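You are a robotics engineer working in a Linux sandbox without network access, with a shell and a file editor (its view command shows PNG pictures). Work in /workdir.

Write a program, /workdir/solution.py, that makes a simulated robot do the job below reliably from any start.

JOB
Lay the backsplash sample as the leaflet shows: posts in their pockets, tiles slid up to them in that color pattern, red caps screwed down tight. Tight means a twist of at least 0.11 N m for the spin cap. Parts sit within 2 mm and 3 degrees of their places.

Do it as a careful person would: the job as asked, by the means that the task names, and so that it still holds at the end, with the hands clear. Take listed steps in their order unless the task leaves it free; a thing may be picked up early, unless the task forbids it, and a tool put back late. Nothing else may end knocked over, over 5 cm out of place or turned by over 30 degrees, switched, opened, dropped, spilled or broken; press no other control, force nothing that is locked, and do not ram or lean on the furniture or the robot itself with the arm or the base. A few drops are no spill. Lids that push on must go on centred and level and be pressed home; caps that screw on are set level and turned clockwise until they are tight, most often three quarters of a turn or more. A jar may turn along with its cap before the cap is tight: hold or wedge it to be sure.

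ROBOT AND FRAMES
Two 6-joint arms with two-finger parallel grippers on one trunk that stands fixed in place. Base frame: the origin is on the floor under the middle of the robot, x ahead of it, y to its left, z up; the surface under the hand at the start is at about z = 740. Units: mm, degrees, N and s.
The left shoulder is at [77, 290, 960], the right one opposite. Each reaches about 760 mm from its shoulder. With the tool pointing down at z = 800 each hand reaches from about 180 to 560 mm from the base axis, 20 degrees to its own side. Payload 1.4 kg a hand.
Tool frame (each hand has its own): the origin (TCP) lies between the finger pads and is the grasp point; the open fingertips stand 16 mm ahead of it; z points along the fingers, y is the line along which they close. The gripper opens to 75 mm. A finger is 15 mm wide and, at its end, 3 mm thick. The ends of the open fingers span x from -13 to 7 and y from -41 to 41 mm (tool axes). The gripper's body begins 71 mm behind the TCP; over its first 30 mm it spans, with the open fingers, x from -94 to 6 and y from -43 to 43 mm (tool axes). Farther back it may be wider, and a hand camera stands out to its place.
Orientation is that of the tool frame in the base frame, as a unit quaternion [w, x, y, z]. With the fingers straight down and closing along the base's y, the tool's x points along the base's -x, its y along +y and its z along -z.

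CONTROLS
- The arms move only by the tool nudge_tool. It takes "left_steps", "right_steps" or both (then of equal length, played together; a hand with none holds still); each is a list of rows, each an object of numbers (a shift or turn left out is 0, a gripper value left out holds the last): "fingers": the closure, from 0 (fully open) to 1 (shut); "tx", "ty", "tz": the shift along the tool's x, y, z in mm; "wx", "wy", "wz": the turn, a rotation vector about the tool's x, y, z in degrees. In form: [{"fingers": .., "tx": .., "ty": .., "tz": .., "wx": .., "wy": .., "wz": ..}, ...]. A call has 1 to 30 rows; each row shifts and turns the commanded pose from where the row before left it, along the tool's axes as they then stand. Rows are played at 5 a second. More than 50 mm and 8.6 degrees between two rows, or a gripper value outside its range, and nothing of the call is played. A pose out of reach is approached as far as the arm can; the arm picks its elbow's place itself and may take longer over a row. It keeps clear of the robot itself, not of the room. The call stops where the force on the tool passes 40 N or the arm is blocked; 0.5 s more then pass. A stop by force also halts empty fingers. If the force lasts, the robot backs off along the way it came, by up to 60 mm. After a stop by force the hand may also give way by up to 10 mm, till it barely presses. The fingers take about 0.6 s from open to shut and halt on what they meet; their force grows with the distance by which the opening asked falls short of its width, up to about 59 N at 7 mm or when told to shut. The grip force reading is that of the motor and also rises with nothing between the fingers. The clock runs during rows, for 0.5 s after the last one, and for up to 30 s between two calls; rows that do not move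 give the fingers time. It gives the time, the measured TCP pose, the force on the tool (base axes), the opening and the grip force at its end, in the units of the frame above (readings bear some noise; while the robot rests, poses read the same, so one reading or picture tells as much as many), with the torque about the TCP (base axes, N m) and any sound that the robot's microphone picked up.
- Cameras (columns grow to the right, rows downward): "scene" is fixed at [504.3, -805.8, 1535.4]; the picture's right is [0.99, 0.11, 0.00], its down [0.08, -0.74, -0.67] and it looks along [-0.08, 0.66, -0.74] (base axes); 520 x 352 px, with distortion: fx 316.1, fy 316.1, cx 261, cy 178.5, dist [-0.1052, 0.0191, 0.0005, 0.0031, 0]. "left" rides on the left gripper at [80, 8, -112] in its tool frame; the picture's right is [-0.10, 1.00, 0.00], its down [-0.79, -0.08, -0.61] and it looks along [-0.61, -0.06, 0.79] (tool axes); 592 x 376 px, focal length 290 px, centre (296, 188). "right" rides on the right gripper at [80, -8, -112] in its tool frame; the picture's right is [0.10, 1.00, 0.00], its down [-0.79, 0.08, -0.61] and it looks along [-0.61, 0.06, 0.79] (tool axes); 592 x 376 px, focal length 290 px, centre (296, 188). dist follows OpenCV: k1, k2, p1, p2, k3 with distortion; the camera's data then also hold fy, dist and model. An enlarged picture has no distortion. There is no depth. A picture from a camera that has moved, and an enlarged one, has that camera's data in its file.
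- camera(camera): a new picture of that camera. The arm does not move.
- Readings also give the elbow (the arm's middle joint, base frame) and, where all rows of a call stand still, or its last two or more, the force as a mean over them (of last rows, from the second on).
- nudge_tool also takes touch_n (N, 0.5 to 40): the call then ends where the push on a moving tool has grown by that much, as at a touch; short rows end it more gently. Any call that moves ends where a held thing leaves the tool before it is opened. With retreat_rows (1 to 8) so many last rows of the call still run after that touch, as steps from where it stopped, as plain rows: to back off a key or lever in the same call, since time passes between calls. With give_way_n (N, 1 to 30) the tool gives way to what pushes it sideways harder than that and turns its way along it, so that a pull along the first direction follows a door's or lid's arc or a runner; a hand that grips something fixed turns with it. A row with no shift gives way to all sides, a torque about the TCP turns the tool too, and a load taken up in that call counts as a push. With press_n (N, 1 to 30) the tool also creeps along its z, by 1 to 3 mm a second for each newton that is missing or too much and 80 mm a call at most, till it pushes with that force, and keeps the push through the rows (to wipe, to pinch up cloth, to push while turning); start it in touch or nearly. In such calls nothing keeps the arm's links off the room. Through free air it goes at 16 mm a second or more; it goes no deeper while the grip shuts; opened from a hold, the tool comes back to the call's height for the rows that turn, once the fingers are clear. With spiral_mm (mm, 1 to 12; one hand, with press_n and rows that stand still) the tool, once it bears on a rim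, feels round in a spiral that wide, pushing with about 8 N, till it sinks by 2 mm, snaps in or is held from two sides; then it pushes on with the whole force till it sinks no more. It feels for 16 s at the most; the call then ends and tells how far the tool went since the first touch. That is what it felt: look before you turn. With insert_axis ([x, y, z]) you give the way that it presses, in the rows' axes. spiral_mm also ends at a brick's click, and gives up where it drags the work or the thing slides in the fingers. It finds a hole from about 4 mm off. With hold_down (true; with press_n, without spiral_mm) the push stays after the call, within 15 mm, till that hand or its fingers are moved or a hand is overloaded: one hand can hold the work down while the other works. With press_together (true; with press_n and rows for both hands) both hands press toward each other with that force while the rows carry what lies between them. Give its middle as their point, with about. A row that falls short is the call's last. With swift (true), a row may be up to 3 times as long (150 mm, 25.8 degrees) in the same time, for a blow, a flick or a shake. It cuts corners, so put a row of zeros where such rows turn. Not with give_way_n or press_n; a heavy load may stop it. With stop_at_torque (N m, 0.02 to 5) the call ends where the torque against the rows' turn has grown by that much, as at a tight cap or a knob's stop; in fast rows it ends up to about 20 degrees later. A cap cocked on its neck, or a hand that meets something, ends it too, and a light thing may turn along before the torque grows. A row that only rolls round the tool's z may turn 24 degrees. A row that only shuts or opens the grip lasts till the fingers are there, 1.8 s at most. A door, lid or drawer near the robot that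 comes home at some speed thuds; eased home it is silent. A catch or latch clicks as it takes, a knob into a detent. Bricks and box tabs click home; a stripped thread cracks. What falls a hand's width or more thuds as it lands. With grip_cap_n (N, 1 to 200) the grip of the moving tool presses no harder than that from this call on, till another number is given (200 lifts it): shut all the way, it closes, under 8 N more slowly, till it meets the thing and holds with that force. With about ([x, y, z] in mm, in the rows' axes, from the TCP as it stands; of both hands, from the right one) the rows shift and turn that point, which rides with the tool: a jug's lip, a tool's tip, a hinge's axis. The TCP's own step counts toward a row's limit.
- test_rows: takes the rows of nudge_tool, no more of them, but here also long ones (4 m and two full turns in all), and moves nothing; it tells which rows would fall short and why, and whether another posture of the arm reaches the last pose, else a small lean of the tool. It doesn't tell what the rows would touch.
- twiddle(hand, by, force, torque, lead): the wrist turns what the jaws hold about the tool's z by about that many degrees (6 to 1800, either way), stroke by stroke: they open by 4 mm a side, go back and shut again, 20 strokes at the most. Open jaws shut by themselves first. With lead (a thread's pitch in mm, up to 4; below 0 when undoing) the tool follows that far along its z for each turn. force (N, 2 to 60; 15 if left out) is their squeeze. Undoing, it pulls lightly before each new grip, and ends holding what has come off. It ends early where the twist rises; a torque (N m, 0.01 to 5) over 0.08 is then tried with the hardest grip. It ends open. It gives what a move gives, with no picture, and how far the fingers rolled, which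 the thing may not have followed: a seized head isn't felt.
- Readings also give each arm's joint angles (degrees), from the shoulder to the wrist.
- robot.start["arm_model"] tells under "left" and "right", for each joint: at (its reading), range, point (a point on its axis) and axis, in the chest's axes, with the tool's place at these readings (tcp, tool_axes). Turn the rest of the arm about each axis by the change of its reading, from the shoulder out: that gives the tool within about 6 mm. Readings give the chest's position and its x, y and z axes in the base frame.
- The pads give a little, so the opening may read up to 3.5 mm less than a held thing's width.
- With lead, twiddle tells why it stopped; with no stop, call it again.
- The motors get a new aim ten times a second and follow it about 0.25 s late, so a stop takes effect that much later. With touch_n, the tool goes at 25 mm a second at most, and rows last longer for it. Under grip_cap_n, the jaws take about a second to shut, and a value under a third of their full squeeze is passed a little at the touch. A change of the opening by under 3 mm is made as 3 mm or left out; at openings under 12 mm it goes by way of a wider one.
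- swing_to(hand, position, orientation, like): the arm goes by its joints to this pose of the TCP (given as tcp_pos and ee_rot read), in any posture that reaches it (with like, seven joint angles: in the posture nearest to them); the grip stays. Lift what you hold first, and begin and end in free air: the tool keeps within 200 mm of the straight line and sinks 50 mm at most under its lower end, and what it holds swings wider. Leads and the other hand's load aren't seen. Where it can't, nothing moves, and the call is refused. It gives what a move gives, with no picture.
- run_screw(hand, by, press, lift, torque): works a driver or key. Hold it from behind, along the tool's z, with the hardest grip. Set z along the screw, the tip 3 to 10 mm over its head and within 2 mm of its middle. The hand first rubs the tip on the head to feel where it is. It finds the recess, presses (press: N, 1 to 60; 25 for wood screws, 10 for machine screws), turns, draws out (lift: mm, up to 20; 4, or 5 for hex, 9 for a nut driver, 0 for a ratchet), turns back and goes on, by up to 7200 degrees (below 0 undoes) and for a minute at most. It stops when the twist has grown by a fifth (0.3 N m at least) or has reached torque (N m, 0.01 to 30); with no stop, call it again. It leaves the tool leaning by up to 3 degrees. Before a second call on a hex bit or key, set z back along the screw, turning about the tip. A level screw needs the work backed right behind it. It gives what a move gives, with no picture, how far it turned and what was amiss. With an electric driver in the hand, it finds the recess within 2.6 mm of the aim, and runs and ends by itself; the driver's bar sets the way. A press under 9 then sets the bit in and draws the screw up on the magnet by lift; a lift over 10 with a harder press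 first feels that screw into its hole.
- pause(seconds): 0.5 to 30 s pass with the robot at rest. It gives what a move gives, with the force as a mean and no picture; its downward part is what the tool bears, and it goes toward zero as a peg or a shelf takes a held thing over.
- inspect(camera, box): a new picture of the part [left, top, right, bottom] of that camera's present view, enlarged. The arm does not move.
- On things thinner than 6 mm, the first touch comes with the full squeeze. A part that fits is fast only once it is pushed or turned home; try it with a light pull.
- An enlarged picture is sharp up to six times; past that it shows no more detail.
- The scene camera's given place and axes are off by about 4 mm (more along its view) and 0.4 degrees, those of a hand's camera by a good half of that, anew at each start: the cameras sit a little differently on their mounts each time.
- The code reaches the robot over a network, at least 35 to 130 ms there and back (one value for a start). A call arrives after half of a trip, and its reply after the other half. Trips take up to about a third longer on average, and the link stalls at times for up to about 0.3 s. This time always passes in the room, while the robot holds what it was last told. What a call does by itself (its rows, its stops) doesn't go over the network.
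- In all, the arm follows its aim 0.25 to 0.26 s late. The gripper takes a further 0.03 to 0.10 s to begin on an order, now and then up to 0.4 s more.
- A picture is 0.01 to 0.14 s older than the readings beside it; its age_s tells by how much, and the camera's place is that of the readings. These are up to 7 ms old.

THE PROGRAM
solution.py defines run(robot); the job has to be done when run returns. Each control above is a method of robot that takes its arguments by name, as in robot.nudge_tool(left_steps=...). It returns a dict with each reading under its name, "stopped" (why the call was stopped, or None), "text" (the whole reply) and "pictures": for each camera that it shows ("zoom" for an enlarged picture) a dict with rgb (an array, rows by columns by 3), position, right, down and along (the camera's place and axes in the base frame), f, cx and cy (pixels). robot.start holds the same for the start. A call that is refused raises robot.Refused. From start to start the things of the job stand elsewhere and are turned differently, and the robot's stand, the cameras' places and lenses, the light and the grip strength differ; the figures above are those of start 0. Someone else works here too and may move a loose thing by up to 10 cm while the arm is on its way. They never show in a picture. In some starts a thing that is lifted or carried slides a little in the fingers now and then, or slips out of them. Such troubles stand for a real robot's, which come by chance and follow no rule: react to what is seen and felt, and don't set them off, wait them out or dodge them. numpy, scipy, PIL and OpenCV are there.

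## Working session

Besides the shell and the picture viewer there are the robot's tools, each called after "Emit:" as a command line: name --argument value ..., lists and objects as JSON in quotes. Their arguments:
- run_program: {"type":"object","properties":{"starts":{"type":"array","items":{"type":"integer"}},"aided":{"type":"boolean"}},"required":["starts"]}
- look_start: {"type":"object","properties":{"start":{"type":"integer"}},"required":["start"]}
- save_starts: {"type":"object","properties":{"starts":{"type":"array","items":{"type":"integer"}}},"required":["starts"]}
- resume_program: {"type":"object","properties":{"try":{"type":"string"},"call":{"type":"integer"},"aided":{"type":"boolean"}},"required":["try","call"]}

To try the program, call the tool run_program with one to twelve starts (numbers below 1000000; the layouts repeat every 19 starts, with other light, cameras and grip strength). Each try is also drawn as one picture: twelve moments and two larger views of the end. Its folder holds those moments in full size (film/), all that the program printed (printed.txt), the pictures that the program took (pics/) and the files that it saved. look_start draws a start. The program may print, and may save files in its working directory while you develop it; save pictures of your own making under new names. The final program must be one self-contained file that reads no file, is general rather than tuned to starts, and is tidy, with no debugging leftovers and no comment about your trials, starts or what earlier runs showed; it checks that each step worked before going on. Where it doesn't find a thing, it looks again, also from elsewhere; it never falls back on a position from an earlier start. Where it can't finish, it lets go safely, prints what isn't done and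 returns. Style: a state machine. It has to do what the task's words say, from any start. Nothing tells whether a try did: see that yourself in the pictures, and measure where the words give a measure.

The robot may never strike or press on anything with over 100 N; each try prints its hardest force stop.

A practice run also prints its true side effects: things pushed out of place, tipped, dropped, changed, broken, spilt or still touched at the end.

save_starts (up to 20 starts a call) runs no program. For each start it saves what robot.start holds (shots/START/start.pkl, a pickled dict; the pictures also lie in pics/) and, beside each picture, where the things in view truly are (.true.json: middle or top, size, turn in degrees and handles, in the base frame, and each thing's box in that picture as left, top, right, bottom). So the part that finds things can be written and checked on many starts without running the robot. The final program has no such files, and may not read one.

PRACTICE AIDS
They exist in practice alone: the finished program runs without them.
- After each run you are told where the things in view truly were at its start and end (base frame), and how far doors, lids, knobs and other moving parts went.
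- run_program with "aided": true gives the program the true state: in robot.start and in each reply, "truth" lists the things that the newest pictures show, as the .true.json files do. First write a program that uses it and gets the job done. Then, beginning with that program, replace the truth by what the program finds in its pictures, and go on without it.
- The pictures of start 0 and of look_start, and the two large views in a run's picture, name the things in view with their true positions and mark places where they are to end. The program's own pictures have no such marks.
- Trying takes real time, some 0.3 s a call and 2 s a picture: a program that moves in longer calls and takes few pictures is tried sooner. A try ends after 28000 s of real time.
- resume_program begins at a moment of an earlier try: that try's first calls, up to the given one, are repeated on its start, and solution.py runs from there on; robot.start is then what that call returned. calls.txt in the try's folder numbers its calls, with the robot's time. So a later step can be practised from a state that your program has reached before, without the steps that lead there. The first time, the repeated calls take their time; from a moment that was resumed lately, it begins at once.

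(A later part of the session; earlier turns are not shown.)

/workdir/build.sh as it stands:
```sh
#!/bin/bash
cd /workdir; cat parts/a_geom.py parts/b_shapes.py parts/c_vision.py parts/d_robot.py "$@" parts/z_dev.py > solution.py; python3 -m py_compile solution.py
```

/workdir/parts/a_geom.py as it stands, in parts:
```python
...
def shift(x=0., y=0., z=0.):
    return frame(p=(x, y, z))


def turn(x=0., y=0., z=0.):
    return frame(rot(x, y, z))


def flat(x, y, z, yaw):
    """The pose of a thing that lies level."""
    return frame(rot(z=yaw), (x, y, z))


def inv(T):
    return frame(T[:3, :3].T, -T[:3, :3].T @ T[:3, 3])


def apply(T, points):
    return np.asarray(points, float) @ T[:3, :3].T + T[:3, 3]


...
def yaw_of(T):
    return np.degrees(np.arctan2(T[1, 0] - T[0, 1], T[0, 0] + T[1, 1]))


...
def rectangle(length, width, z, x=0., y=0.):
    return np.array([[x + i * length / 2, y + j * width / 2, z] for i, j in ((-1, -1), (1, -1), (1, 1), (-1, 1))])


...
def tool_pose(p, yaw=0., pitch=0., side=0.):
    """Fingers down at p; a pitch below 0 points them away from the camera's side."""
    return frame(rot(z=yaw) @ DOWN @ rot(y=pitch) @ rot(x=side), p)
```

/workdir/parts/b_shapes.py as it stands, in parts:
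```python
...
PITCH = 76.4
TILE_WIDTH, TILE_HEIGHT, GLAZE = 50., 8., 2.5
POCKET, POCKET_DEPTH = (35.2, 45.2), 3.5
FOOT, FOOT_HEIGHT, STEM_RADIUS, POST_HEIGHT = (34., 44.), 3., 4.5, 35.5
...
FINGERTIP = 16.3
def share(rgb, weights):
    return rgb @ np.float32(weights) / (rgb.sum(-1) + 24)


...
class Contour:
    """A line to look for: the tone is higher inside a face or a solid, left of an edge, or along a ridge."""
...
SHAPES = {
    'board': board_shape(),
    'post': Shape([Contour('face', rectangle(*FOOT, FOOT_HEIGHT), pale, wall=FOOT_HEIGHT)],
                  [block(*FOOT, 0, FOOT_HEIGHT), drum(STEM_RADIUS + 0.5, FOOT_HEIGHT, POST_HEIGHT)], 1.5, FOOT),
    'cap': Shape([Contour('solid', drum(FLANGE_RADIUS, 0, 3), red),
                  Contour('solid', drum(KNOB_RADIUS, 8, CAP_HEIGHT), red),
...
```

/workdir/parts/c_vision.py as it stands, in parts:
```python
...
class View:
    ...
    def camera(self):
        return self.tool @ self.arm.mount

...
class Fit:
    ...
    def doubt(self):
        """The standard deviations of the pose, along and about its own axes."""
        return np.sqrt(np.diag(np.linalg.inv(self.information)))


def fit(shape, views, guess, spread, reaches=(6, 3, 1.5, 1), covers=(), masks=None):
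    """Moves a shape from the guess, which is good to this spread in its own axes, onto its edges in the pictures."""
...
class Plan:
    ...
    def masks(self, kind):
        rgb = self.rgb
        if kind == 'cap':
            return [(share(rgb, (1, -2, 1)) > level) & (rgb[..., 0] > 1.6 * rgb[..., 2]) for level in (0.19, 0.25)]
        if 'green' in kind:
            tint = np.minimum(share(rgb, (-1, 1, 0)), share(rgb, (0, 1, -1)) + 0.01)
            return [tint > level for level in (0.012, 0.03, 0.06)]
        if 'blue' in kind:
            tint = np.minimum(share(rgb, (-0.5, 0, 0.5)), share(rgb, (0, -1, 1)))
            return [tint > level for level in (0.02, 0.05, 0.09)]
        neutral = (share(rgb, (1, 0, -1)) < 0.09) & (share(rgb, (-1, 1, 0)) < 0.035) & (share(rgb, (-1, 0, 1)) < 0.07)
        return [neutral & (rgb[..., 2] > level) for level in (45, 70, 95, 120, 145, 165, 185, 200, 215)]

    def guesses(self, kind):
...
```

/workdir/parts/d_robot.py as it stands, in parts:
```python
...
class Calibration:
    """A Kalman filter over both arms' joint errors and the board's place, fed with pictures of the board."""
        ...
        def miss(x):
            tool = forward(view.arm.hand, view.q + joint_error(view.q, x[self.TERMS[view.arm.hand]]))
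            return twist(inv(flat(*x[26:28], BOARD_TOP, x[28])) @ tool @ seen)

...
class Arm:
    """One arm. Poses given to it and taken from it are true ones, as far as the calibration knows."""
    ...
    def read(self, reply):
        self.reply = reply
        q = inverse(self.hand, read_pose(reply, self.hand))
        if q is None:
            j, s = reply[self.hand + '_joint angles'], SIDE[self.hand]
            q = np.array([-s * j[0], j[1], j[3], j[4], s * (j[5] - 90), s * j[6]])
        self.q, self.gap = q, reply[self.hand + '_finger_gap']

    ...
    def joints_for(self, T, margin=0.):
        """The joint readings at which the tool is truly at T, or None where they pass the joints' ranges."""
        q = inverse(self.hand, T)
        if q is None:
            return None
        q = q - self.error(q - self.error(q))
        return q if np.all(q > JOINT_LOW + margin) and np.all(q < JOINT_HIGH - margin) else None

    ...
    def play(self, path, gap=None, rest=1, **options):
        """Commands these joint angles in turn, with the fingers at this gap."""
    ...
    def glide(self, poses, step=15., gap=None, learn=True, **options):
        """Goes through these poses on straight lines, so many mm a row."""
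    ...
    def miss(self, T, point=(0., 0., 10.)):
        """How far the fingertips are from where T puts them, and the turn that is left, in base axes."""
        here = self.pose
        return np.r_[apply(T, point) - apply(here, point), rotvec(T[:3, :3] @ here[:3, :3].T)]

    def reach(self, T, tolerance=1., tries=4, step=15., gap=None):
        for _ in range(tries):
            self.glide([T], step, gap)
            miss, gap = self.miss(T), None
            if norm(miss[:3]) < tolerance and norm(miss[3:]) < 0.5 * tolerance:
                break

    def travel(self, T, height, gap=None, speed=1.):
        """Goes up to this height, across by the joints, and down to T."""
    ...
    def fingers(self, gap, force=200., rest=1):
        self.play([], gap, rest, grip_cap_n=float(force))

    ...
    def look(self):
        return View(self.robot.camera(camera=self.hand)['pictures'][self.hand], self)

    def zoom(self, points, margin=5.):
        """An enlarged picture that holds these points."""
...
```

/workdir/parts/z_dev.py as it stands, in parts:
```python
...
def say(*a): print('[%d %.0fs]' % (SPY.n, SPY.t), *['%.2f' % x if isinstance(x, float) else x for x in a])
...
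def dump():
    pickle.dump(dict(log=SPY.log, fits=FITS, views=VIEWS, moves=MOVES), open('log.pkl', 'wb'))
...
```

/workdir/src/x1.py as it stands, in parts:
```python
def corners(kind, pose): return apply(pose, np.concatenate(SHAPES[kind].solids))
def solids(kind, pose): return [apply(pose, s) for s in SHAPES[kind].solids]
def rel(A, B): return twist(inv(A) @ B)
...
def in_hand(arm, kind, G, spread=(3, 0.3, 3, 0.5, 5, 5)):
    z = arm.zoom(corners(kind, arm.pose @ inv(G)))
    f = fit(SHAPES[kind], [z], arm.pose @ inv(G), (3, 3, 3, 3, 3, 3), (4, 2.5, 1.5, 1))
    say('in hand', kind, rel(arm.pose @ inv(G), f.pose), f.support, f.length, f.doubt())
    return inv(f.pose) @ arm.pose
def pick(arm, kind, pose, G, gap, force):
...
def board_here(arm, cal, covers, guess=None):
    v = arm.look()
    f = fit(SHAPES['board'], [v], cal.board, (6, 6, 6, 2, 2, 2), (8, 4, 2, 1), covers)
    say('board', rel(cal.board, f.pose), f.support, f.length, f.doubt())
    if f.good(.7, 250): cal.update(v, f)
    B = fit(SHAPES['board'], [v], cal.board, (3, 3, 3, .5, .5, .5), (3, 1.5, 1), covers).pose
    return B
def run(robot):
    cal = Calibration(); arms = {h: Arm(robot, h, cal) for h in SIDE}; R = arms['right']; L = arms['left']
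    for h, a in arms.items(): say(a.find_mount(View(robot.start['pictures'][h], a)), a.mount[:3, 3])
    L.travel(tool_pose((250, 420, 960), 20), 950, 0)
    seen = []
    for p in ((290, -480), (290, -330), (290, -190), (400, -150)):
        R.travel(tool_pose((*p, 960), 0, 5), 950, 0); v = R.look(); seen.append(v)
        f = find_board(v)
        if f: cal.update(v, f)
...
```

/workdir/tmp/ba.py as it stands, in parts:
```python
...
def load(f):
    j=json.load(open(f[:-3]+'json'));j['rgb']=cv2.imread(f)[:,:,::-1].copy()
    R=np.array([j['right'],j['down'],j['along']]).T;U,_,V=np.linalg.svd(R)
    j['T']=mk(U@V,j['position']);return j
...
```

View /workdir/tmp/m.png

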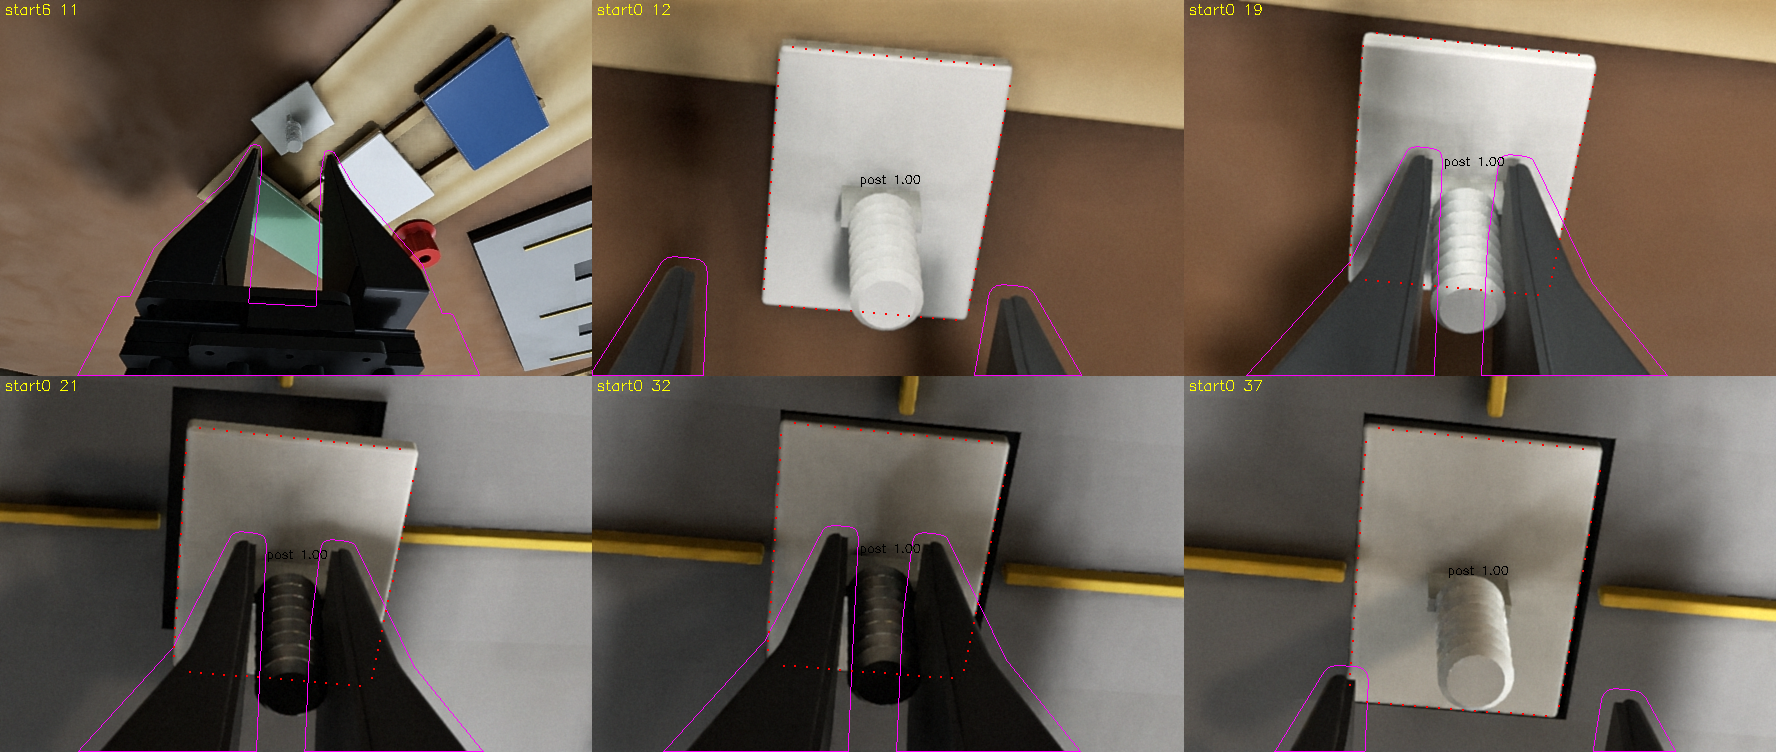

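```bash
cd /workdir && python3 - <<'E'
s=open('parts/b_shapes.py').read()
s=s.replace("POCKET, POCKET_DEPTH = (35.2, 45.2), 3.5","POCKET, POCKET_DEPTH = (35.4, 45.4), 3.5")
s=s.replace("Contour('face', rectangle(*FOOT, FOOT_HEIGHT), pale, wall=FOOT_HEIGHT)","Contour('face', rectangle(FOOT[0] - 0.4, FOOT[1] - 0.4, FOOT_HEIGHT), pale, wall=FOOT_HEIGHT)")
open('parts/b_shapes.py','w').write(s)
s=open('parts/c_vision.py').read()
s=s.replace("""        neutral = (share(rgb, (1, 0, -1)) < 0.09) & (share(rgb, (-1, 1, 0)) < 0.035) & (share(rgb, (-1, 0, 1)) < 0.07)
        return [neutral & (rgb[..., 2] > level) for level in (45, 70, 95, 120, 145, 165, 185, 200, 215)]
""","""        warmth = share(rgb, (1, 0, -1))
        plain = (share(rgb, (-1, 1, 0)) < 0.035) & (warmth > -0.08)
        return [plain & (warmth < limit) & (rgb[..., 2] > level)
                for limit, levels in ((0.1, (45, 70, 95, 120, 145, 165, 185, 200, 215)), (0.06, (45, 95)), (0.03, (45, 95)))
                for level in levels]
""")
open('parts/c_vision.py','w').write(s)
s=open('src/x1.py').read()
open('src/xlib.py','w').write(s[:s.index('def run(robot)')])
E
tail -3 runs/010_start0/calls.txt runs/010_start12/calls.txt
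cat > src/x2.py <<'E'
import pickle
def lay(R, cal, kind, pose, x, row, done):
    s = -1 if x > 0 else 1
    opts = []
    for gy in (0, 180):
        G = tool_pose((0, 0, 17.8), gy) @ shift(10 if 'long' in kind else 0, 0, 0)
        for flip in (0, 180):
            qa, qb = R.joints_for(pose @ G), R.joints_for(cal.board @ flat(x, row * 48, 0, flip) @ G)
            if qa is not None and qb is not None: opts.append((abs(qa[5]) + abs(qb[5]) * 1.1, gy, flip))
    _, gy, flip = min(opts)
    G = pick(R, kind, pose, tool_pose((0, 0, 17.8), gy) @ shift(10 if 'long' in kind else 0, 0, 0), 66, 40)
    h = SHAPES[kind].size[0] / 2; t0 = 3 if h > 50 else 5
    def target(dx, dz, t=t0): return shift(x + s * dx, row * 48.4, dz) @ shift(s * h, 0, 0) @ turn(y=s * t) @ shift(-s * h, 0, 0) @ turn(z=flip)
    R.travel(cal.board @ target(-2.5, 18) @ G, 845)
    G = in_hand(R, kind, G)
    B = board_here(R, cal, done + solids(kind, R.pose @ inv(G)))
    R.reach(B @ target(-2.5, 8) @ G, 1., 4)
    B = board_here(R, cal, done + solids(kind, R.pose @ inv(G))); say('hover', rel(B @ target(-2.5, 8), R.pose @ inv(G)))
    for t in (target(-2.5, -3), target(5, -3), target(5, -3, 0)):
        R.glide([B @ t @ G], 4, learn=False); say('ins', rel(B @ shift(x, row * 48.4), R.pose @ inv(G) @ turn(z=flip)), R.reply['right_wrist_force'])
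    R.play([R.q]); R.fingers(60); R.glide([shift(z=35) @ R.pose])
    def check(P):
        B = board_here(R, cal, done + solids(kind, cal.board @ P)); z = R.zoom(corners(kind, B @ P))
        f = fit(SHAPES[kind], [z], B @ P, (3, 3, 3, 3, 3, 3), (5, 3, 1.5, 1), done); say('tile', rel(B @ P, f.pose), f.support, f.doubt()); return B
    B = check(shift(x, row * 48.4))
    yaw = gy + flip
    def push(y, z): return B @ tool_pose((x, row * y, z + FINGERTIP), yaw)
    R.glide([push(87, 16)], 15, gap=0); R.reach(push(85, 2.5), 1., 3); say('push', R.miss(push(85, 2.5)))
    R.glide([push(45, 2.5)], 6, learn=False); say('pushed', rel(B, R.pose)[:3], R.reply['right_wrist_force'])
    R.glide([push(62, 4), push(62, 40)], 10, gap=0); R.glide([push(30, 45)], gap=70)
    check(shift(x, row * 26.4))
    done += solids(kind, cal.board @ shift(x, row * 26.4))
def run(robot):
    n = 0 if abs(robot.start['right_tcp_pos'][0] - 416) < 10 else 12
    S = pickle.load(open(f'/workdir/runs/010_start{n}/state.pkl', 'rb'))
    cal = Calibration(); cal.state, cal.covariance = S['cal']; cal.knows_board = True
    R = Arm.__new__(Arm); R.robot, R.hand, R.calibration = robot, 'right', cal; R.read(robot.start); R.aim = S['aim']; R.mount = S['mount']; R.lag = S['lag']
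    robot.start = dict(robot.start, pictures=robot.camera(camera='right')['pictures'])
    best, sx = S['best'], S['sx']
    done = solids('post', cal.board @ shift(sx * PITCH, 0, -3.5))
    lay(R, cal, 'green long tile', best['green long tile'], sx * PITCH, 1, done)
    lay(R, cal, 'blue half tile', best['blue half tile'], sx * 114.6, -1, done)
    best['cap'] = best['cap'] @ turn(z=-yaw_of(best['cap']))
    G = pick(R, 'cap', best['cap'], tool_pose((0, 0, 26), 0), 50, 30)
    T = flat(*apply(cal.board, (sx * PITCH, 0, 40)), 0)
    R.travel(T @ G, 870); G = in_hand(R, 'cap', G)
    B = board_here(R, cal, done + solids('cap', R.pose @ inv(G)))
    pickle.dump(dict(cal=(cal.state, cal.covariance), best=best, mount=R.mount, lag=R.lag, aim=R.aim, sx=sx, G=G, B=B, done=done), open('state.pkl', 'wb'))
E
./build.sh src/xlib.py src/x2.py
```

```text
tail: option used in invalid context -- 3
```

Emit:
resume_program --try "010_start0" --call 39

```text
start 0: the program ran to its end; ended at 140 s after 87 calls; force stops 0; side effects: ti cap1 is still touched; picture: runs/011_start0/film.png
truly, at the start (base frame, mm): tile backer board middle [382.0, -107.0, 749.0], turned -65.0 degrees; green long tile middle [537.0, -436.0, 758.0], turned -94.0 degrees; white long tile middle [542.0, 253.0, 758.0], turned -80.0 degrees; green long tile middle [463.0, 240.0, 758.0], turned -80.0 degrees; white half tile middle [457.0, -431.0, 758.0], turned -94.0 degrees; blue half tile middle [377.0, -426.0, 758.0], turned -94.0 degrees; leveling post middle [307.0, 166.0, 764.0], turned 167.0 degrees; leveling post middle [393.0, -529.0, 761.0], turned 178.0 degrees; spin cap middle [365.0, 300.0, 760.0], turned 40.0 degrees; spin cap middle [281.0, -377.0, 760.0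], turned 157.0 degrees; right tile board middle [422.0, -429.0, 747.0], turned -94.0 degrees; left tile board middle [429.0, 234.0, 747.0], turned -80.0 degrees
truly, at the end (base frame, mm): tile backer board middle [382.0, -107.0, 749.0], turned -65.0 degrees; green long tile middle [438.0, -166.0, 758.0], turned -65.0 degrees; white long tile middle [542.0, 253.0, 758.0], turned -80.0 degrees; green long tile middle [463.0, 240.0, 758.0], turned -80.0 degrees; white half tile middle [457.0, -431.0, 758.0], turned -94.0 degrees; blue half tile middle [407.0, -223.0, 758.0], turned -65.0 degrees; leveling post middle [307.0, 166.0, 764.0], turned 167.0 degrees; leveling post middle [415.0, -177.0, 768.0], turned -65.0 degrees; spin cap middle [365.0, 300.0, 760.0], turned 40.0 degrees; spin cap middle [415.0, -176.0, 810.0], turned 157.0 degrees; right tile board middle [422.0, -429.0, 747.0], turned -94.0 degrees; left tile board middle [429.0, 234.0, 747.0], turned -80.0 degrees; tile leaflet middle [802.0, -103.0, 873.0], turned -73.0 degrees; cold handle middle [494.0, 700.0, 787.0], turned -90.0 degrees
2 0.3 0.2 0.2 0.1]
[21 72s] hover [-0.8  0.8 -1.4  0.2 -0.  -0.1]
[22 73s] ins [ 2.5 -0.6  2.4 -0.1 -3.   0. ] [0.2, 0.4, 2.2]
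[23 74s] ins [-1.  -0.2  2.8 -0.  -3.1 -0.1] [2.6, -1.9, 1.4]
[24 76s] ins [-0.2 -0.4 -0.2  0.1 -1.1 -0.2] [-2.3, -1.5, 1.0]
[28 79s] board [-0.8  1.1  1.  -0.   0.5  0.3] 0.99 304.00 [0.2 0.2 0.3 0.1 0.1 0.1]
[29 79s] tile [-0.6 -0.6 -0.2 -0.3  0.3 -0.6] 0.88 [0.1 0.1 0.3 0.9 0.2 0.1]
[33 84s] push [ 1.8  0.4  1.4  0.1 -0.5  0.1]
[34 86s] pushed [76.9 51.7 22. ] [3.5, 0.8, 0.4]
[37 89s] board [ 0.7  0.8  0.2 -0.3  0.2  0.1] 1.00 240.00 [0.3 0.5 0.4 0.3 0.2 0.2]
[38 89s] tile [-0.  -0.4 -0.4  0.4 -0.3 -0.1] 0.98 [0.8 0.1 0.4 1.  0.5 0.1]
[41 93s] seen blue half tile [ 377.2 -420.2  751. ] 87.02 0.75 0.99
[45 95s] seen blue half tile [ 377.4 -418.1  750.9] 87.32 0.74 1.00
[48 98s] at grasp [-0.2 -0.8 -0.2 -0.1  0.   0.1]
[49 100s] gap 49.00 35.00 [-1.3 -0.2 -2.5  0.1  0.2  0.1]
[50 102s] gap 49.00
[51 102s] in hand blue half tile [-0.9 -1.2  0.9 -0.1  0.3 -0.3] 0.98 162.00 [0.3 0.1 0.4 0.6 0.3 0.2]
[53 105s] in hand blue half tile [ 0.2  0.5  0.2  1.4 -0.  -0.9] 0.98 162.00 [0.3 0.1 0.5 0.7 0.4 0.2]
[54 105s] board [-1.7  0.2 -0.2 -0.7  0.4  0.3] 1.00 160.00 [0.5 1.  0.9 0.9 0.3 0.2]
[57 107s] board [-1.7 -0.3 -0.4 -0.2  0.5  0.5] 1.00 200.00 [0.3 0.6 0.7 0.3 0.2 0.2]
[57 107s] hover [-0.8  0.5  0.   0.2 -0.  -0.3]
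[58 109s] ins [ 2.7  0.3  2.7 -0.1 -5.  -0.3] [-0.1, -1.5, 4.2]
[59 110s] ins [ 0.5  1.1  3.  -0.  -5.5 -0.1] [2.5, -2.0, 4.1]
[60 112s] ins [ 0.2  1.4  0.1  0.  -1.3 -0. ] [-2.2, -1.3, 3.3]
[64 115s] board [-1.8 -0.4 -0.4 -0.3  0.3  0.5] 1.00 236.00 [0.2 0.5 0.6 0.3 0.2 0.2]
[65 115s] tile [ 0.6  2.  -1.5  0.2  1.   1.1] 0.96 [0.3 0.1 0.5 0.8 0.4 0.2]
[67 118s] push [ 0.  -0.9 -0.   0.   0.1  0.2]
[68 120s] pushed [114.7 -52.9  17.8] [-3.8, -1.4, 1.0]
[71 123s] board [-1.6 -0.3 -0.5 -0.3  0.3  0.5] 1.00 244.00 [0.2 0.5 0.6 0.4 0.2 0.2]
[72 123s] tile [ 0.1  0.6 -0.6  0.   0.9  0.1] 0.83 [1.1 0.2 2.2 0.9 1.7 0.3]
[75 128s] seen cap [ 277.9 -372.2  748.2] -177.20 0.39 0.96
[79 130s] seen cap [ 278.2 -371.2  747.5] 178.93 0.46 0.97
[81 133s] at grasp [ 0.5  0.3  0.5  0.2  0.  -0.2]
[82 135s] gap 26.40 27.70 [ 0.   0.8  0.   0.1  0.3 -0.3]
[83 137s] gap 26.40
[84 137s] in hand cap [ 0.7 -0.8 -1.6  0.1 -0.3 -0.4] 0.93 112.50 [0.2 0.1 0.5 0.4 0.7 2.3]
[86 140s] in hand cap [-0.4 -0.1  0.5 -0.1  0.2 -0.2] 0.98 118.50 [0.2 0.1 0.5 0.4 0.7 2.3]
[87 140s] board [-1.   0.5 -0.4 -0.1  0.  -0.1] 0.99 396.00 [0.2 0.2 0.2 0.1 0.1 0.1]
```

```bash
cd /workdir && tail -n 3 runs/011_start0/calls.txt; cat > src/x3.py <<'E'
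import pickle
def run(robot):
    S = pickle.load(open(f'/workdir/runs/011_start0/state.pkl', 'rb'))
    cal = Calibration(); cal.state, cal.covariance = S['cal']; cal.knows_board = True
    R = Arm.__new__(Arm); R.robot, R.hand, R.calibration = robot, 'right', cal; R.read(robot.start); R.aim = S['aim']; R.mount = S['mount']; R.lag = S['lag']
    robot.start = dict(robot.start, pictures=robot.camera(camera='right')['pictures'])
    G, B, sx, done = S['G'], S['B'], S['sx'], S['done']
    P = flat(*apply(B, (sx * PITCH + .7, 0, 0)), yaw_of(R.pose @ inv(G)))
    def st(n): say(n, rel(P, R.pose @ inv(G)), R.reply['right_wrist_force'], R.reply['right_moment'], R.gap, R.reply['stopped'])
    R.reach(P @ shift(z=35) @ G, .7, 4); st('hover')
    for z in (29, 24, 18, 12, 6):
        R.glide([P @ shift(z=z) @ G], 3, learn=False); st(z)
    R.look(); robot.inspect(camera='scene', box=[190, 130, 290, 230])
    for k in range(4):
        r = robot.twiddle(hand='right', by=360, force=15, torque=0.25, lead=3); R.read(r); st('tw'); print(r['text'][r['text'].find('chest axes'):][60:400], r['t'], {k: v for k, v in r.items() if 'left' not in k and 'right' not in k and k not in ('text', 'pictures') and 'chest' not in k})
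        z = R.zoom(corners('cap', P @ shift(z=14)))
        f = max((fit(SHAPES['cap'], [z], P @ shift(z=h), (3, 3, 5, 3, 3, 3), (4, 2.5, 1.5, 1)) for h in (8, 14, 20, 26)), key=lambda f: f.support); say('cap', rel(P, f.pose), f.support)
E
./build.sh src/xlib.py src/x3.py
```

```text
124 140.3 s nudge_tool
125 140.4 s inspect
126 140.5 s camera
```

Emit:
resume_program --try "011_start0" --call 126

```text
start 0: the program ran to its end; ended at 267 s after 20 calls; force stops 0; side effects: ti cap1 is still touched; picture: runs/012_start0/film.png
truly, at the start (base frame, mm): tile backer board middle [382.0, -107.0, 749.0], turned -65.0 degrees; green long tile middle [537.0, -436.0, 758.0], turned -94.0 degrees; white long tile middle [542.0, 253.0, 758.0], turned -80.0 degrees; green long tile middle [463.0, 240.0, 758.0], turned -80.0 degrees; white half tile middle [457.0, -431.0, 758.0], turned -94.0 degrees; blue half tile middle [377.0, -426.0, 758.0], turned -94.0 degrees; leveling post middle [307.0, 166.0, 764.0], turned 167.0 degrees; leveling post middle [393.0, -529.0, 761.0], turned 178.0 degrees; spin cap middle [365.0, 300.0, 760.0], turned 40.0 degrees; spin cap middle [281.0, -377.0, 760.0], turned 157.0 degrees; right tile board middle [422.0, -429.0, 747.0], turned -94.0 degrees; left tile board middle [429.0, 234.0, 747.0], turned -80.0 degrees
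truly, at the end (base frame, mm): tile backer board middle [382.0, -107.0, 749.0], turned -65.0 degrees; green long tile middle [439.0, -166.0, 758.0], turned -65.0 degrees; white long tile middle [542.0, 253.0, 758.0], turned -80.0 degrees; green long tile middle [463.0, 240.0, 758.0], turned -80.0 degrees; white half tile middle [457.0, -431.0, 758.0], turned -94.0 degrees; blue half tile middle [407.0, -223.0, 758.0], turned -64.0 degrees; leveling post middle [307.0, 166.0, 764.0], turned 167.0 degrees; leveling post middle [415.0, -176.0, 768.0], turned -67.0 degrees; spin cap middle [365.0, 300.0, 760.0], turned 40.0 degrees; spin cap middle [414.0, -176.0, 784.0], turned 27.0 degrees; right tile board middle [422.0, -429.0, 747.0], turned -94.0 degrees; left tile board middle [429.0, 234.0, 747.0], turned -80.0 degrees; tile leaflet middle [802.0, -103.0, 873.0], turned -73.0 degrees; cold handle middle [494.0, 700.0, 787.0], turned -90.0 degrees
[5 144s] hover [ 0.5 -0.3 34.7  0.1 -0.  -0.1] [-3.2, -1.0, 0.5] [0.02, 0.01, 0.03] 26.40 None
[6 146s] 29 [ 1.4  1.4 31.5  0.2 -0.5  0. ] [1.3, 0.0, 1.3] [0.0, -0.01, -0.01] 26.40 None
[7 147s] 24 [ 0.5  0.5 29.7  0.2 -0.4 -0.1] [0.9, 1.0, 3.2] [0.02, 0.01, -0.04] 26.40 None
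[8 148s] 18 [ 0.1  0.2 25.8  0.2 -0.4 -0.1] [0.0, -0.7, 2.6] [-0.03, 0.06, 0.04] 26.40 None
[9 150s] 12 [ 0.   0.5 17.   0.2 -0.3 -0.1] [-1.1, -0.1, 3.7] [0.03, -0.01, 0.0] 26.40 None
[10 152s] 6 [ 0.3  0.2 16.6  0.2 -0.3 -0.1] [-3.0, -1.2, 6.3] [0.02, -0.05, -0.01] 26.40 None
[13 189s] tw [  1.4  -1.3  13.9  -0.5   0.3 -86.7] [2.1, 0.2, -0.1] [-0.04, 0.01, -0.01] 27.00 the arm has no room for the strokes
0]]
fingers rolled: 92.0
strokes: 4
stopped: the arm has no room for the strokes 188.9 {'stopped': 'the arm has no room for the strokes', 't': 188.9, 'fingers rolled': 92.0, 'strokes': 4}
[14 189s] cap [ 1.2  0.8 17.1 -1.3  0.3 -0.5] 0.87
[15 215s] tw [  1.2   0.5  14.4  -0.    0.6 -76.8] [4.7, 2.0, -0.2] [-0.01, 0.0, 0.04] 26.40 the arm has no room for the strokes
0]]
fingers rolled: 5.0
strokes: 3
stopped: the arm has no room for the strokes 215.2 {'stopped': 'the arm has no room for the strokes', 't': 215.2, 'fingers rolled': 5.0, 'strokes': 3}
[16 215s] cap [ 1.4 -0.6 17.2 -1.1  0.1 -0.6] 0.86
[17 241s] tw [ -0.3   3.1  14.5   0.4   0.4 -84.2] [2.7, 1.5, 0.5] [-0.01, 0.03, 0.03] 26.70 the arm has no room for the strokes
0]]
fingers rolled: 4.0
strokes: 3
stopped: the arm has no room for the strokes 240.6 {'stopped': 'the arm has no room for the strokes', 't': 240.6, 'fingers rolled': 4.0, 'strokes': 3}
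[18 241s] cap [ 0.1 -0.8 17.5 -1.4 -0.2  0.4] 0.83
[19 267s] tw [  0.4   4.6  14.1   0.8   0.5 -83.9] [4.3, 2.3, -0.2] [-0.07, 0.08, 0.05] 26.70 the arm has no room for the strokes
0]]
fingers rolled: 35.0
strokes: 3
stopped: the arm has no room for the strokes 266.9 {'stopped': 'the arm has no room for the strokes', 't': 266.9, 'fingers rolled': 35.0, 'strokes': 3}
[20 267s] cap [ 0.9 -0.  17.1 -1.5 -0.5  0.3] 0.88
```

```bash
cd /workdir && ls && ls runs parts src tmp && cat build.sh && wc -l parts/*.py src/*.py
```

```text
__pycache__
build.sh
mont.py
parts
pics
runs
shots
solution.py
src
start0
tmp
parts:
a_geom.py
b_shapes.py
c_vision.py
d_robot.py
z_dev.py

runs:
002_start1
003_start0
004_start0
005_start0
006_start0
006_start19
007_start0
008_start0
009_start1
009_start11
009_start14
009_start15
009_start16
009_start2
009_start3
009_start4
009_start5
009_start7
009_start8
009_start9
010_start0
010_start1
010_start12
010_start6
011_start0
012_start0

src:
e1.py
e2.py
e3.py
e4.py
kin0.py
x1.py
x2.py
x3.py
xlib.py

tmp:
ba.py
ba2.py
boardviews.pkl
fing.py
fing2.py
k0.py
lay.py
leaf.png
m.png
m2.png
o1.pkl
o1.txt
o2.txt
o8.pkl
off.py
ov.py
reach.py
scenes0.png
scenes1.png
t1.py
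t2.py
t3.py
t4.py
t5.py
t6.py
t7.py
t8.py
t9.py
top.png
#!/bin/bash
cd /workdir; cat parts/a_geom.py parts/b_shapes.py parts/c_vision.py parts/d_robot.py "$@" parts/z_dev.py > solution.py; python3 -m py_compile solution.py
  162 parts/a_geom.py
  111 parts/b_shapes.py
  283 parts/c_vision.py
  242 parts/d_robot.py
   48 parts/z_dev.py
   19 src/e1.py
   31 src/e2.py
   25 src/e3.py
   19 src/e4.py
   70 src/kin0.py
   73 src/x1.py
   48 src/x2.py
   17 src/x3.py
   34 src/xlib.py
 1182 total
```

```bash
cd /workdir && cat parts/a_geom.py parts/b_shapes.py
```

```text
"""Lays the backsplash sample: posts into their pockets, tiles slid up to them, caps screwed down.

Units are mm, degrees, N and s. A pose is a 4 x 4 matrix; unless said otherwise it is in the base frame.
"""
import itertools
from dataclasses import dataclass, field

import cv2
import numpy as np
from scipy.ndimage import gaussian_filter1d
from scipy.spatial.transform import Rotation

# ---------------------------------------------------------------- geometry

UP = np.array([0., 0., 1.])
DOWN = np.diag([-1., 1., -1.])


def rot(x=0., y=0., z=0.):
    """The matrix of a rotation vector."""
    return cv2.Rodrigues(np.radians([float(x), float(y), float(z)]))[0]


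def rotvec(R):
    return Rotation.from_matrix(R).as_rotvec(degrees=True)


def frame(R=None, p=(0., 0., 0.)):
    T = np.eye(4)
    if R is not None:
        T[:3, :3] = R
    T[:3, 3] = p
    return T


def shift(x=0., y=0., z=0.):
    return frame(p=(x, y, z))


def turn(x=0., y=0., z=0.):
    return frame(rot(x, y, z))


def flat(x, y, z, yaw):
    """The pose of a thing that lies level."""
    return frame(rot(z=yaw), (x, y, z))


def inv(T):
    return frame(T[:3, :3].T, -T[:3, :3].T @ T[:3, 3])


def apply(T, points):
    return np.asarray(points, float) @ T[:3, :3].T + T[:3, 3]


def twist(T):
    """A pose as its shift and rotation vector."""
    return np.r_[T[:3, 3], rotvec(T[:3, :3])]


def untwist(x):
    return frame(rot(*x[3:]), x[:3])


def yaw_of(T):
    return np.degrees(np.arctan2(T[1, 0] - T[0, 1], T[0, 0] + T[1, 1]))


def tilt_of(T):
    return np.degrees(np.arccos(np.clip(T[2, 2], -1, 1)))


def levelled(T, z):
    return flat(T[0, 3], T[1, 3], z, yaw_of(T))


def wrap(angle, period=360.):
    return (angle + period / 2) % period - period / 2


def norm(v):
    return np.linalg.norm(v, axis=-1)


def apart(A, B):
    """The distance between two poses as seen from above."""
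    return norm(A[:2, 3] - B[:2, 3])


def rectangle(length, width, z, x=0., y=0.):
    return np.array([[x + i * length / 2, y + j * width / 2, z] for i, j in ((-1, -1), (1, -1), (1, 1), (-1, 1))])


def circle(radius, z, count=32):
    a = np.arange(count) * 2 * np.pi / count
    return np.c_[radius * np.cos(a), radius * np.sin(a), np.full(count, float(z))]


def block(length, width, low, high):
    return np.r_[rectangle(length, width, low), rectangle(length, width, high)]


def drum(radius, low, high):
    return np.r_[circle(radius, low), circle(radius, high)]


# ---------------------------------------------------------------- kinematics

SIDE = {'left': 1, 'right': -1}
UPPER_ARM, FOREARM, WRIST_DROP, HAND = 264., (245., 0., 60.), 74., (44., 0., 166.3)
JOINT_LOW = np.array([-148., -88., 24., -88., -88., -118.])
JOINT_HIGH = np.array([148., 118., 175., 88., 88., 118.])


def arm_root(hand):
    return np.array([60., 300. * SIDE[hand], 960.])


def forward(hand, q):
    R = rot(z=q[0])
    p = arm_root(hand) + R @ (20., 0., 0.)
    R = R @ rot(y=q[1])
    p = p + R @ (0., 0., UPPER_ARM)
    R = R @ rot(y=q[2] - 90)
    p = p + R @ FOREARM
    R = R @ rot(y=q[3] - 90)
    p = p + R @ (0., 0., -WRIST_DROP)
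    R = R @ rot(x=q[4]) @ rot(z=q[5]) @ DOWN
    return frame(R, p + R @ HAND)


def inverse(hand, T):
    """The joint angles for a pose of the tool, or None where it is out of reach."""
    wrist = T[:3, 3] - T[:3, :3] @ HAND - arm_root(hand)
    swing = np.degrees(np.arctan2(wrist[1], wrist[0]))
    back = rot(z=-swing)
    M = back @ T[:3, :3] @ DOWN
    pitch, side, roll = np.degrees([np.arctan2(M[0, 2], M[2, 2]), np.arcsin(np.clip(-M[1, 2], -1, 1)),
                                    np.arctan2(M[1, 0], M[1, 1])])
    x, _, z = back @ wrist + rot(y=pitch) @ (0., 0., WRIST_DROP) - (20., 0., 0.)
    forearm = np.hypot(FOREARM[0], FOREARM[2])
    cosine = (x * x + z * z - UPPER_ARM ** 2 - forearm ** 2) / (2 * UPPER_ARM * forearm)
    if abs(cosine) > 1:
        return None
    bend = np.arccos(cosine)
    lift = np.degrees(np.arctan2(x, z) - np.arctan2(forearm * np.sin(bend), UPPER_ARM + forearm * np.cos(bend)))
    elbow = np.degrees(bend + np.arctan2(FOREARM[2], FOREARM[0]))
    return np.array([swing, lift, elbow, pitch + 180 - lift - elbow, side, roll])


def jacobian(hand, q):
    """The tool's shift and turn, in base axes, for a degree of each joint."""
    T = forward(hand, q)
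    moved = [forward(hand, q + 0.01 * e) for e in np.eye(6)]
    return np.array([np.r_[M[:3, 3] - T[:3, 3], rotvec(M[:3, :3] @ T[:3, :3].T)] for M in moved]).T / 0.01


def tool_pose(p, yaw=0., pitch=0., side=0.):
    """Fingers down at p; a pitch below 0 points them away from the camera's side."""
    return frame(rot(z=yaw) @ DOWN @ rot(y=pitch) @ rot(x=side), p)


# ---------------------------------------------------------------- what the things look like

TABLE, BOARD_TOP = 740., 754.
BOARD_SIZE = (370., 200.)
PITCH = 76.4
TILE_WIDTH, TILE_HEIGHT, GLAZE = 50., 8., 2.5
POCKET, POCKET_DEPTH = (35.4, 45.4), 3.5
FOOT, FOOT_HEIGHT, STEM_RADIUS, POST_HEIGHT = (34., 44.), 3., 4.5, 35.5
FLANGE_RADIUS, KNOB_RADIUS, BORE_RADIUS, CAP_HEIGHT = 19., 12.6, 5., 29.
FINGERTIP = 16.3


def share(rgb, weights):
    return rgb @ np.float32(weights) / (rgb.sum(-1) + 24)


def red(rgb):
    return 2.5 * np.clip(share(rgb, (1, -2, 1)), 0.05, 0.33)


def green(rgb):
    return 5 * share(rgb, (-1, 1, 0))


def blue(rgb):
    return 2 * share(rgb, (-1, 0, 1))


def yellow(rgb):
    return 3 * np.minimum(share(rgb, (1, 0, -1)), share(rgb, (0, 1.25, -1.25)))


def pale(rgb):
    return rgb[..., 2] / (rgb[..., 2].mean(-1, keepdims=True) + 25)


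def dark(rgb):
    return -np.log(rgb.mean(-1) + 25)


def hollow(rgb):
    return -np.log(rgb[..., 0] + 25)


@dataclass
class Contour:
    """A line to look for: the tone is higher inside a face or a solid, left of an edge, or along a ridge."""
    form: str
    vertices: np.ndarray
    tone: object
    wall: float = 0.


@dataclass
class Shape:
    """A thing's contours and convex solids, in a frame on the middle of its underside (the board's: its top)."""
    contours: list
    solids: list
    spacing: float
    size: tuple


def tile_shape(length, tone):
    glaze = block(length - 0.5, TILE_WIDTH - 0.5, TILE_HEIGHT - GLAZE, TILE_HEIGHT - 0.3)
    return Shape([Contour('solid', glaze, tone)], [block(length, TILE_WIDTH, 0, TILE_HEIGHT)], 3., (length, TILE_WIDTH))


def rib(a, b):
    return Contour('ridge', np.array([[*a, 2.], [*b, 2.]]), yellow)


def board_shape():
    contours = [rib((-54, 0), (54, 0)), rib((0, 5), (0, 60)), Contour('face', rectangle(*BOARD_SIZE, 0), pale)]
    for s in (-1, 1):
        contours += [rib((s * 2 * PITCH, -60), (s * 2 * PITCH, -5)), rib((s * 2 * PITCH, 5), (s * 2 * PITCH, 60)),
                     rib((s * PITCH, -28), (s * PITCH, -60)), rib((s * 99, 0), (s * 147, 0)),
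                     Contour('face', rectangle(*POCKET, 0, x=s * PITCH), dark)]
    return Shape(contours, [], 4., BOARD_SIZE)


SHAPES = {
    'board': board_shape(),
    'post': Shape([Contour('face', rectangle(FOOT[0] - 0.4, FOOT[1] - 0.4, FOOT_HEIGHT), pale, wall=FOOT_HEIGHT)],
                  [block(*FOOT, 0, FOOT_HEIGHT), drum(STEM_RADIUS + 0.5, FOOT_HEIGHT, POST_HEIGHT)], 1.5, FOOT),
    'cap': Shape([Contour('solid', drum(FLANGE_RADIUS, 0, 3), red),
                  Contour('solid', drum(KNOB_RADIUS, 8, CAP_HEIGHT), red),
                  Contour('face', circle(BORE_RADIUS, CAP_HEIGHT), hollow)],
                 [drum(FLANGE_RADIUS, 0, 3), drum(KNOB_RADIUS, 3, CAP_HEIGHT)], 1.5, (38., 38.)),
    'green long tile': tile_shape(150., green),
    'white long tile': tile_shape(150., pale),
    'white half tile': tile_shape(74., pale),
    'blue half tile': tile_shape(74., blue),
}


def finger_shape(gap):
    """The outline of the two fingers as the hand's camera sees it, in the tool frame."""
    line = np.array([(4.06, 26.2, -50), (4.84, 8.63, -10.6), (5.86, 2.36, 16), (4.91, 0, 16), (-6.74, 0, 14.3),
                     (-20.75, 0, -6), (-38.84, 0, -35)]) + (0, gap / 2, 0)
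    return Shape([Contour('edge', line, dark), Contour('edge', line[::-1] * (1, -1, 1), dark)], [], 1., (0., 0.))


def gripper_solids(gap):
    """Convex pieces, in the tool frame, that together cover the gripper."""
    tip = [(6, 0, 16.2), (6, 2.5, 16.2), (-7, 0, 14.5), (-7, 3, 14.5)]
    knee = [(5, 0, -10.6), (5, 8.7, -10.6), (-24, 0, -10.6), (-24, 5, -10.6)]
    root = [(5, 0, -69), (4.2, 26.5, -50), (4.2, 26.5, -69), (-50, 0, -42), (-50, 10, -50), (-60, 0, -69), (-60, 20, -69)]
    fingers = [(np.array(piece) + (0, gap / 2, 0)) * (1, s, 1) for s in (-1, 1) for piece in (tip + knee, knee + root)]
    return fingers + [block(100, 92, -100, -69) + (-44, 0, 0)]
```

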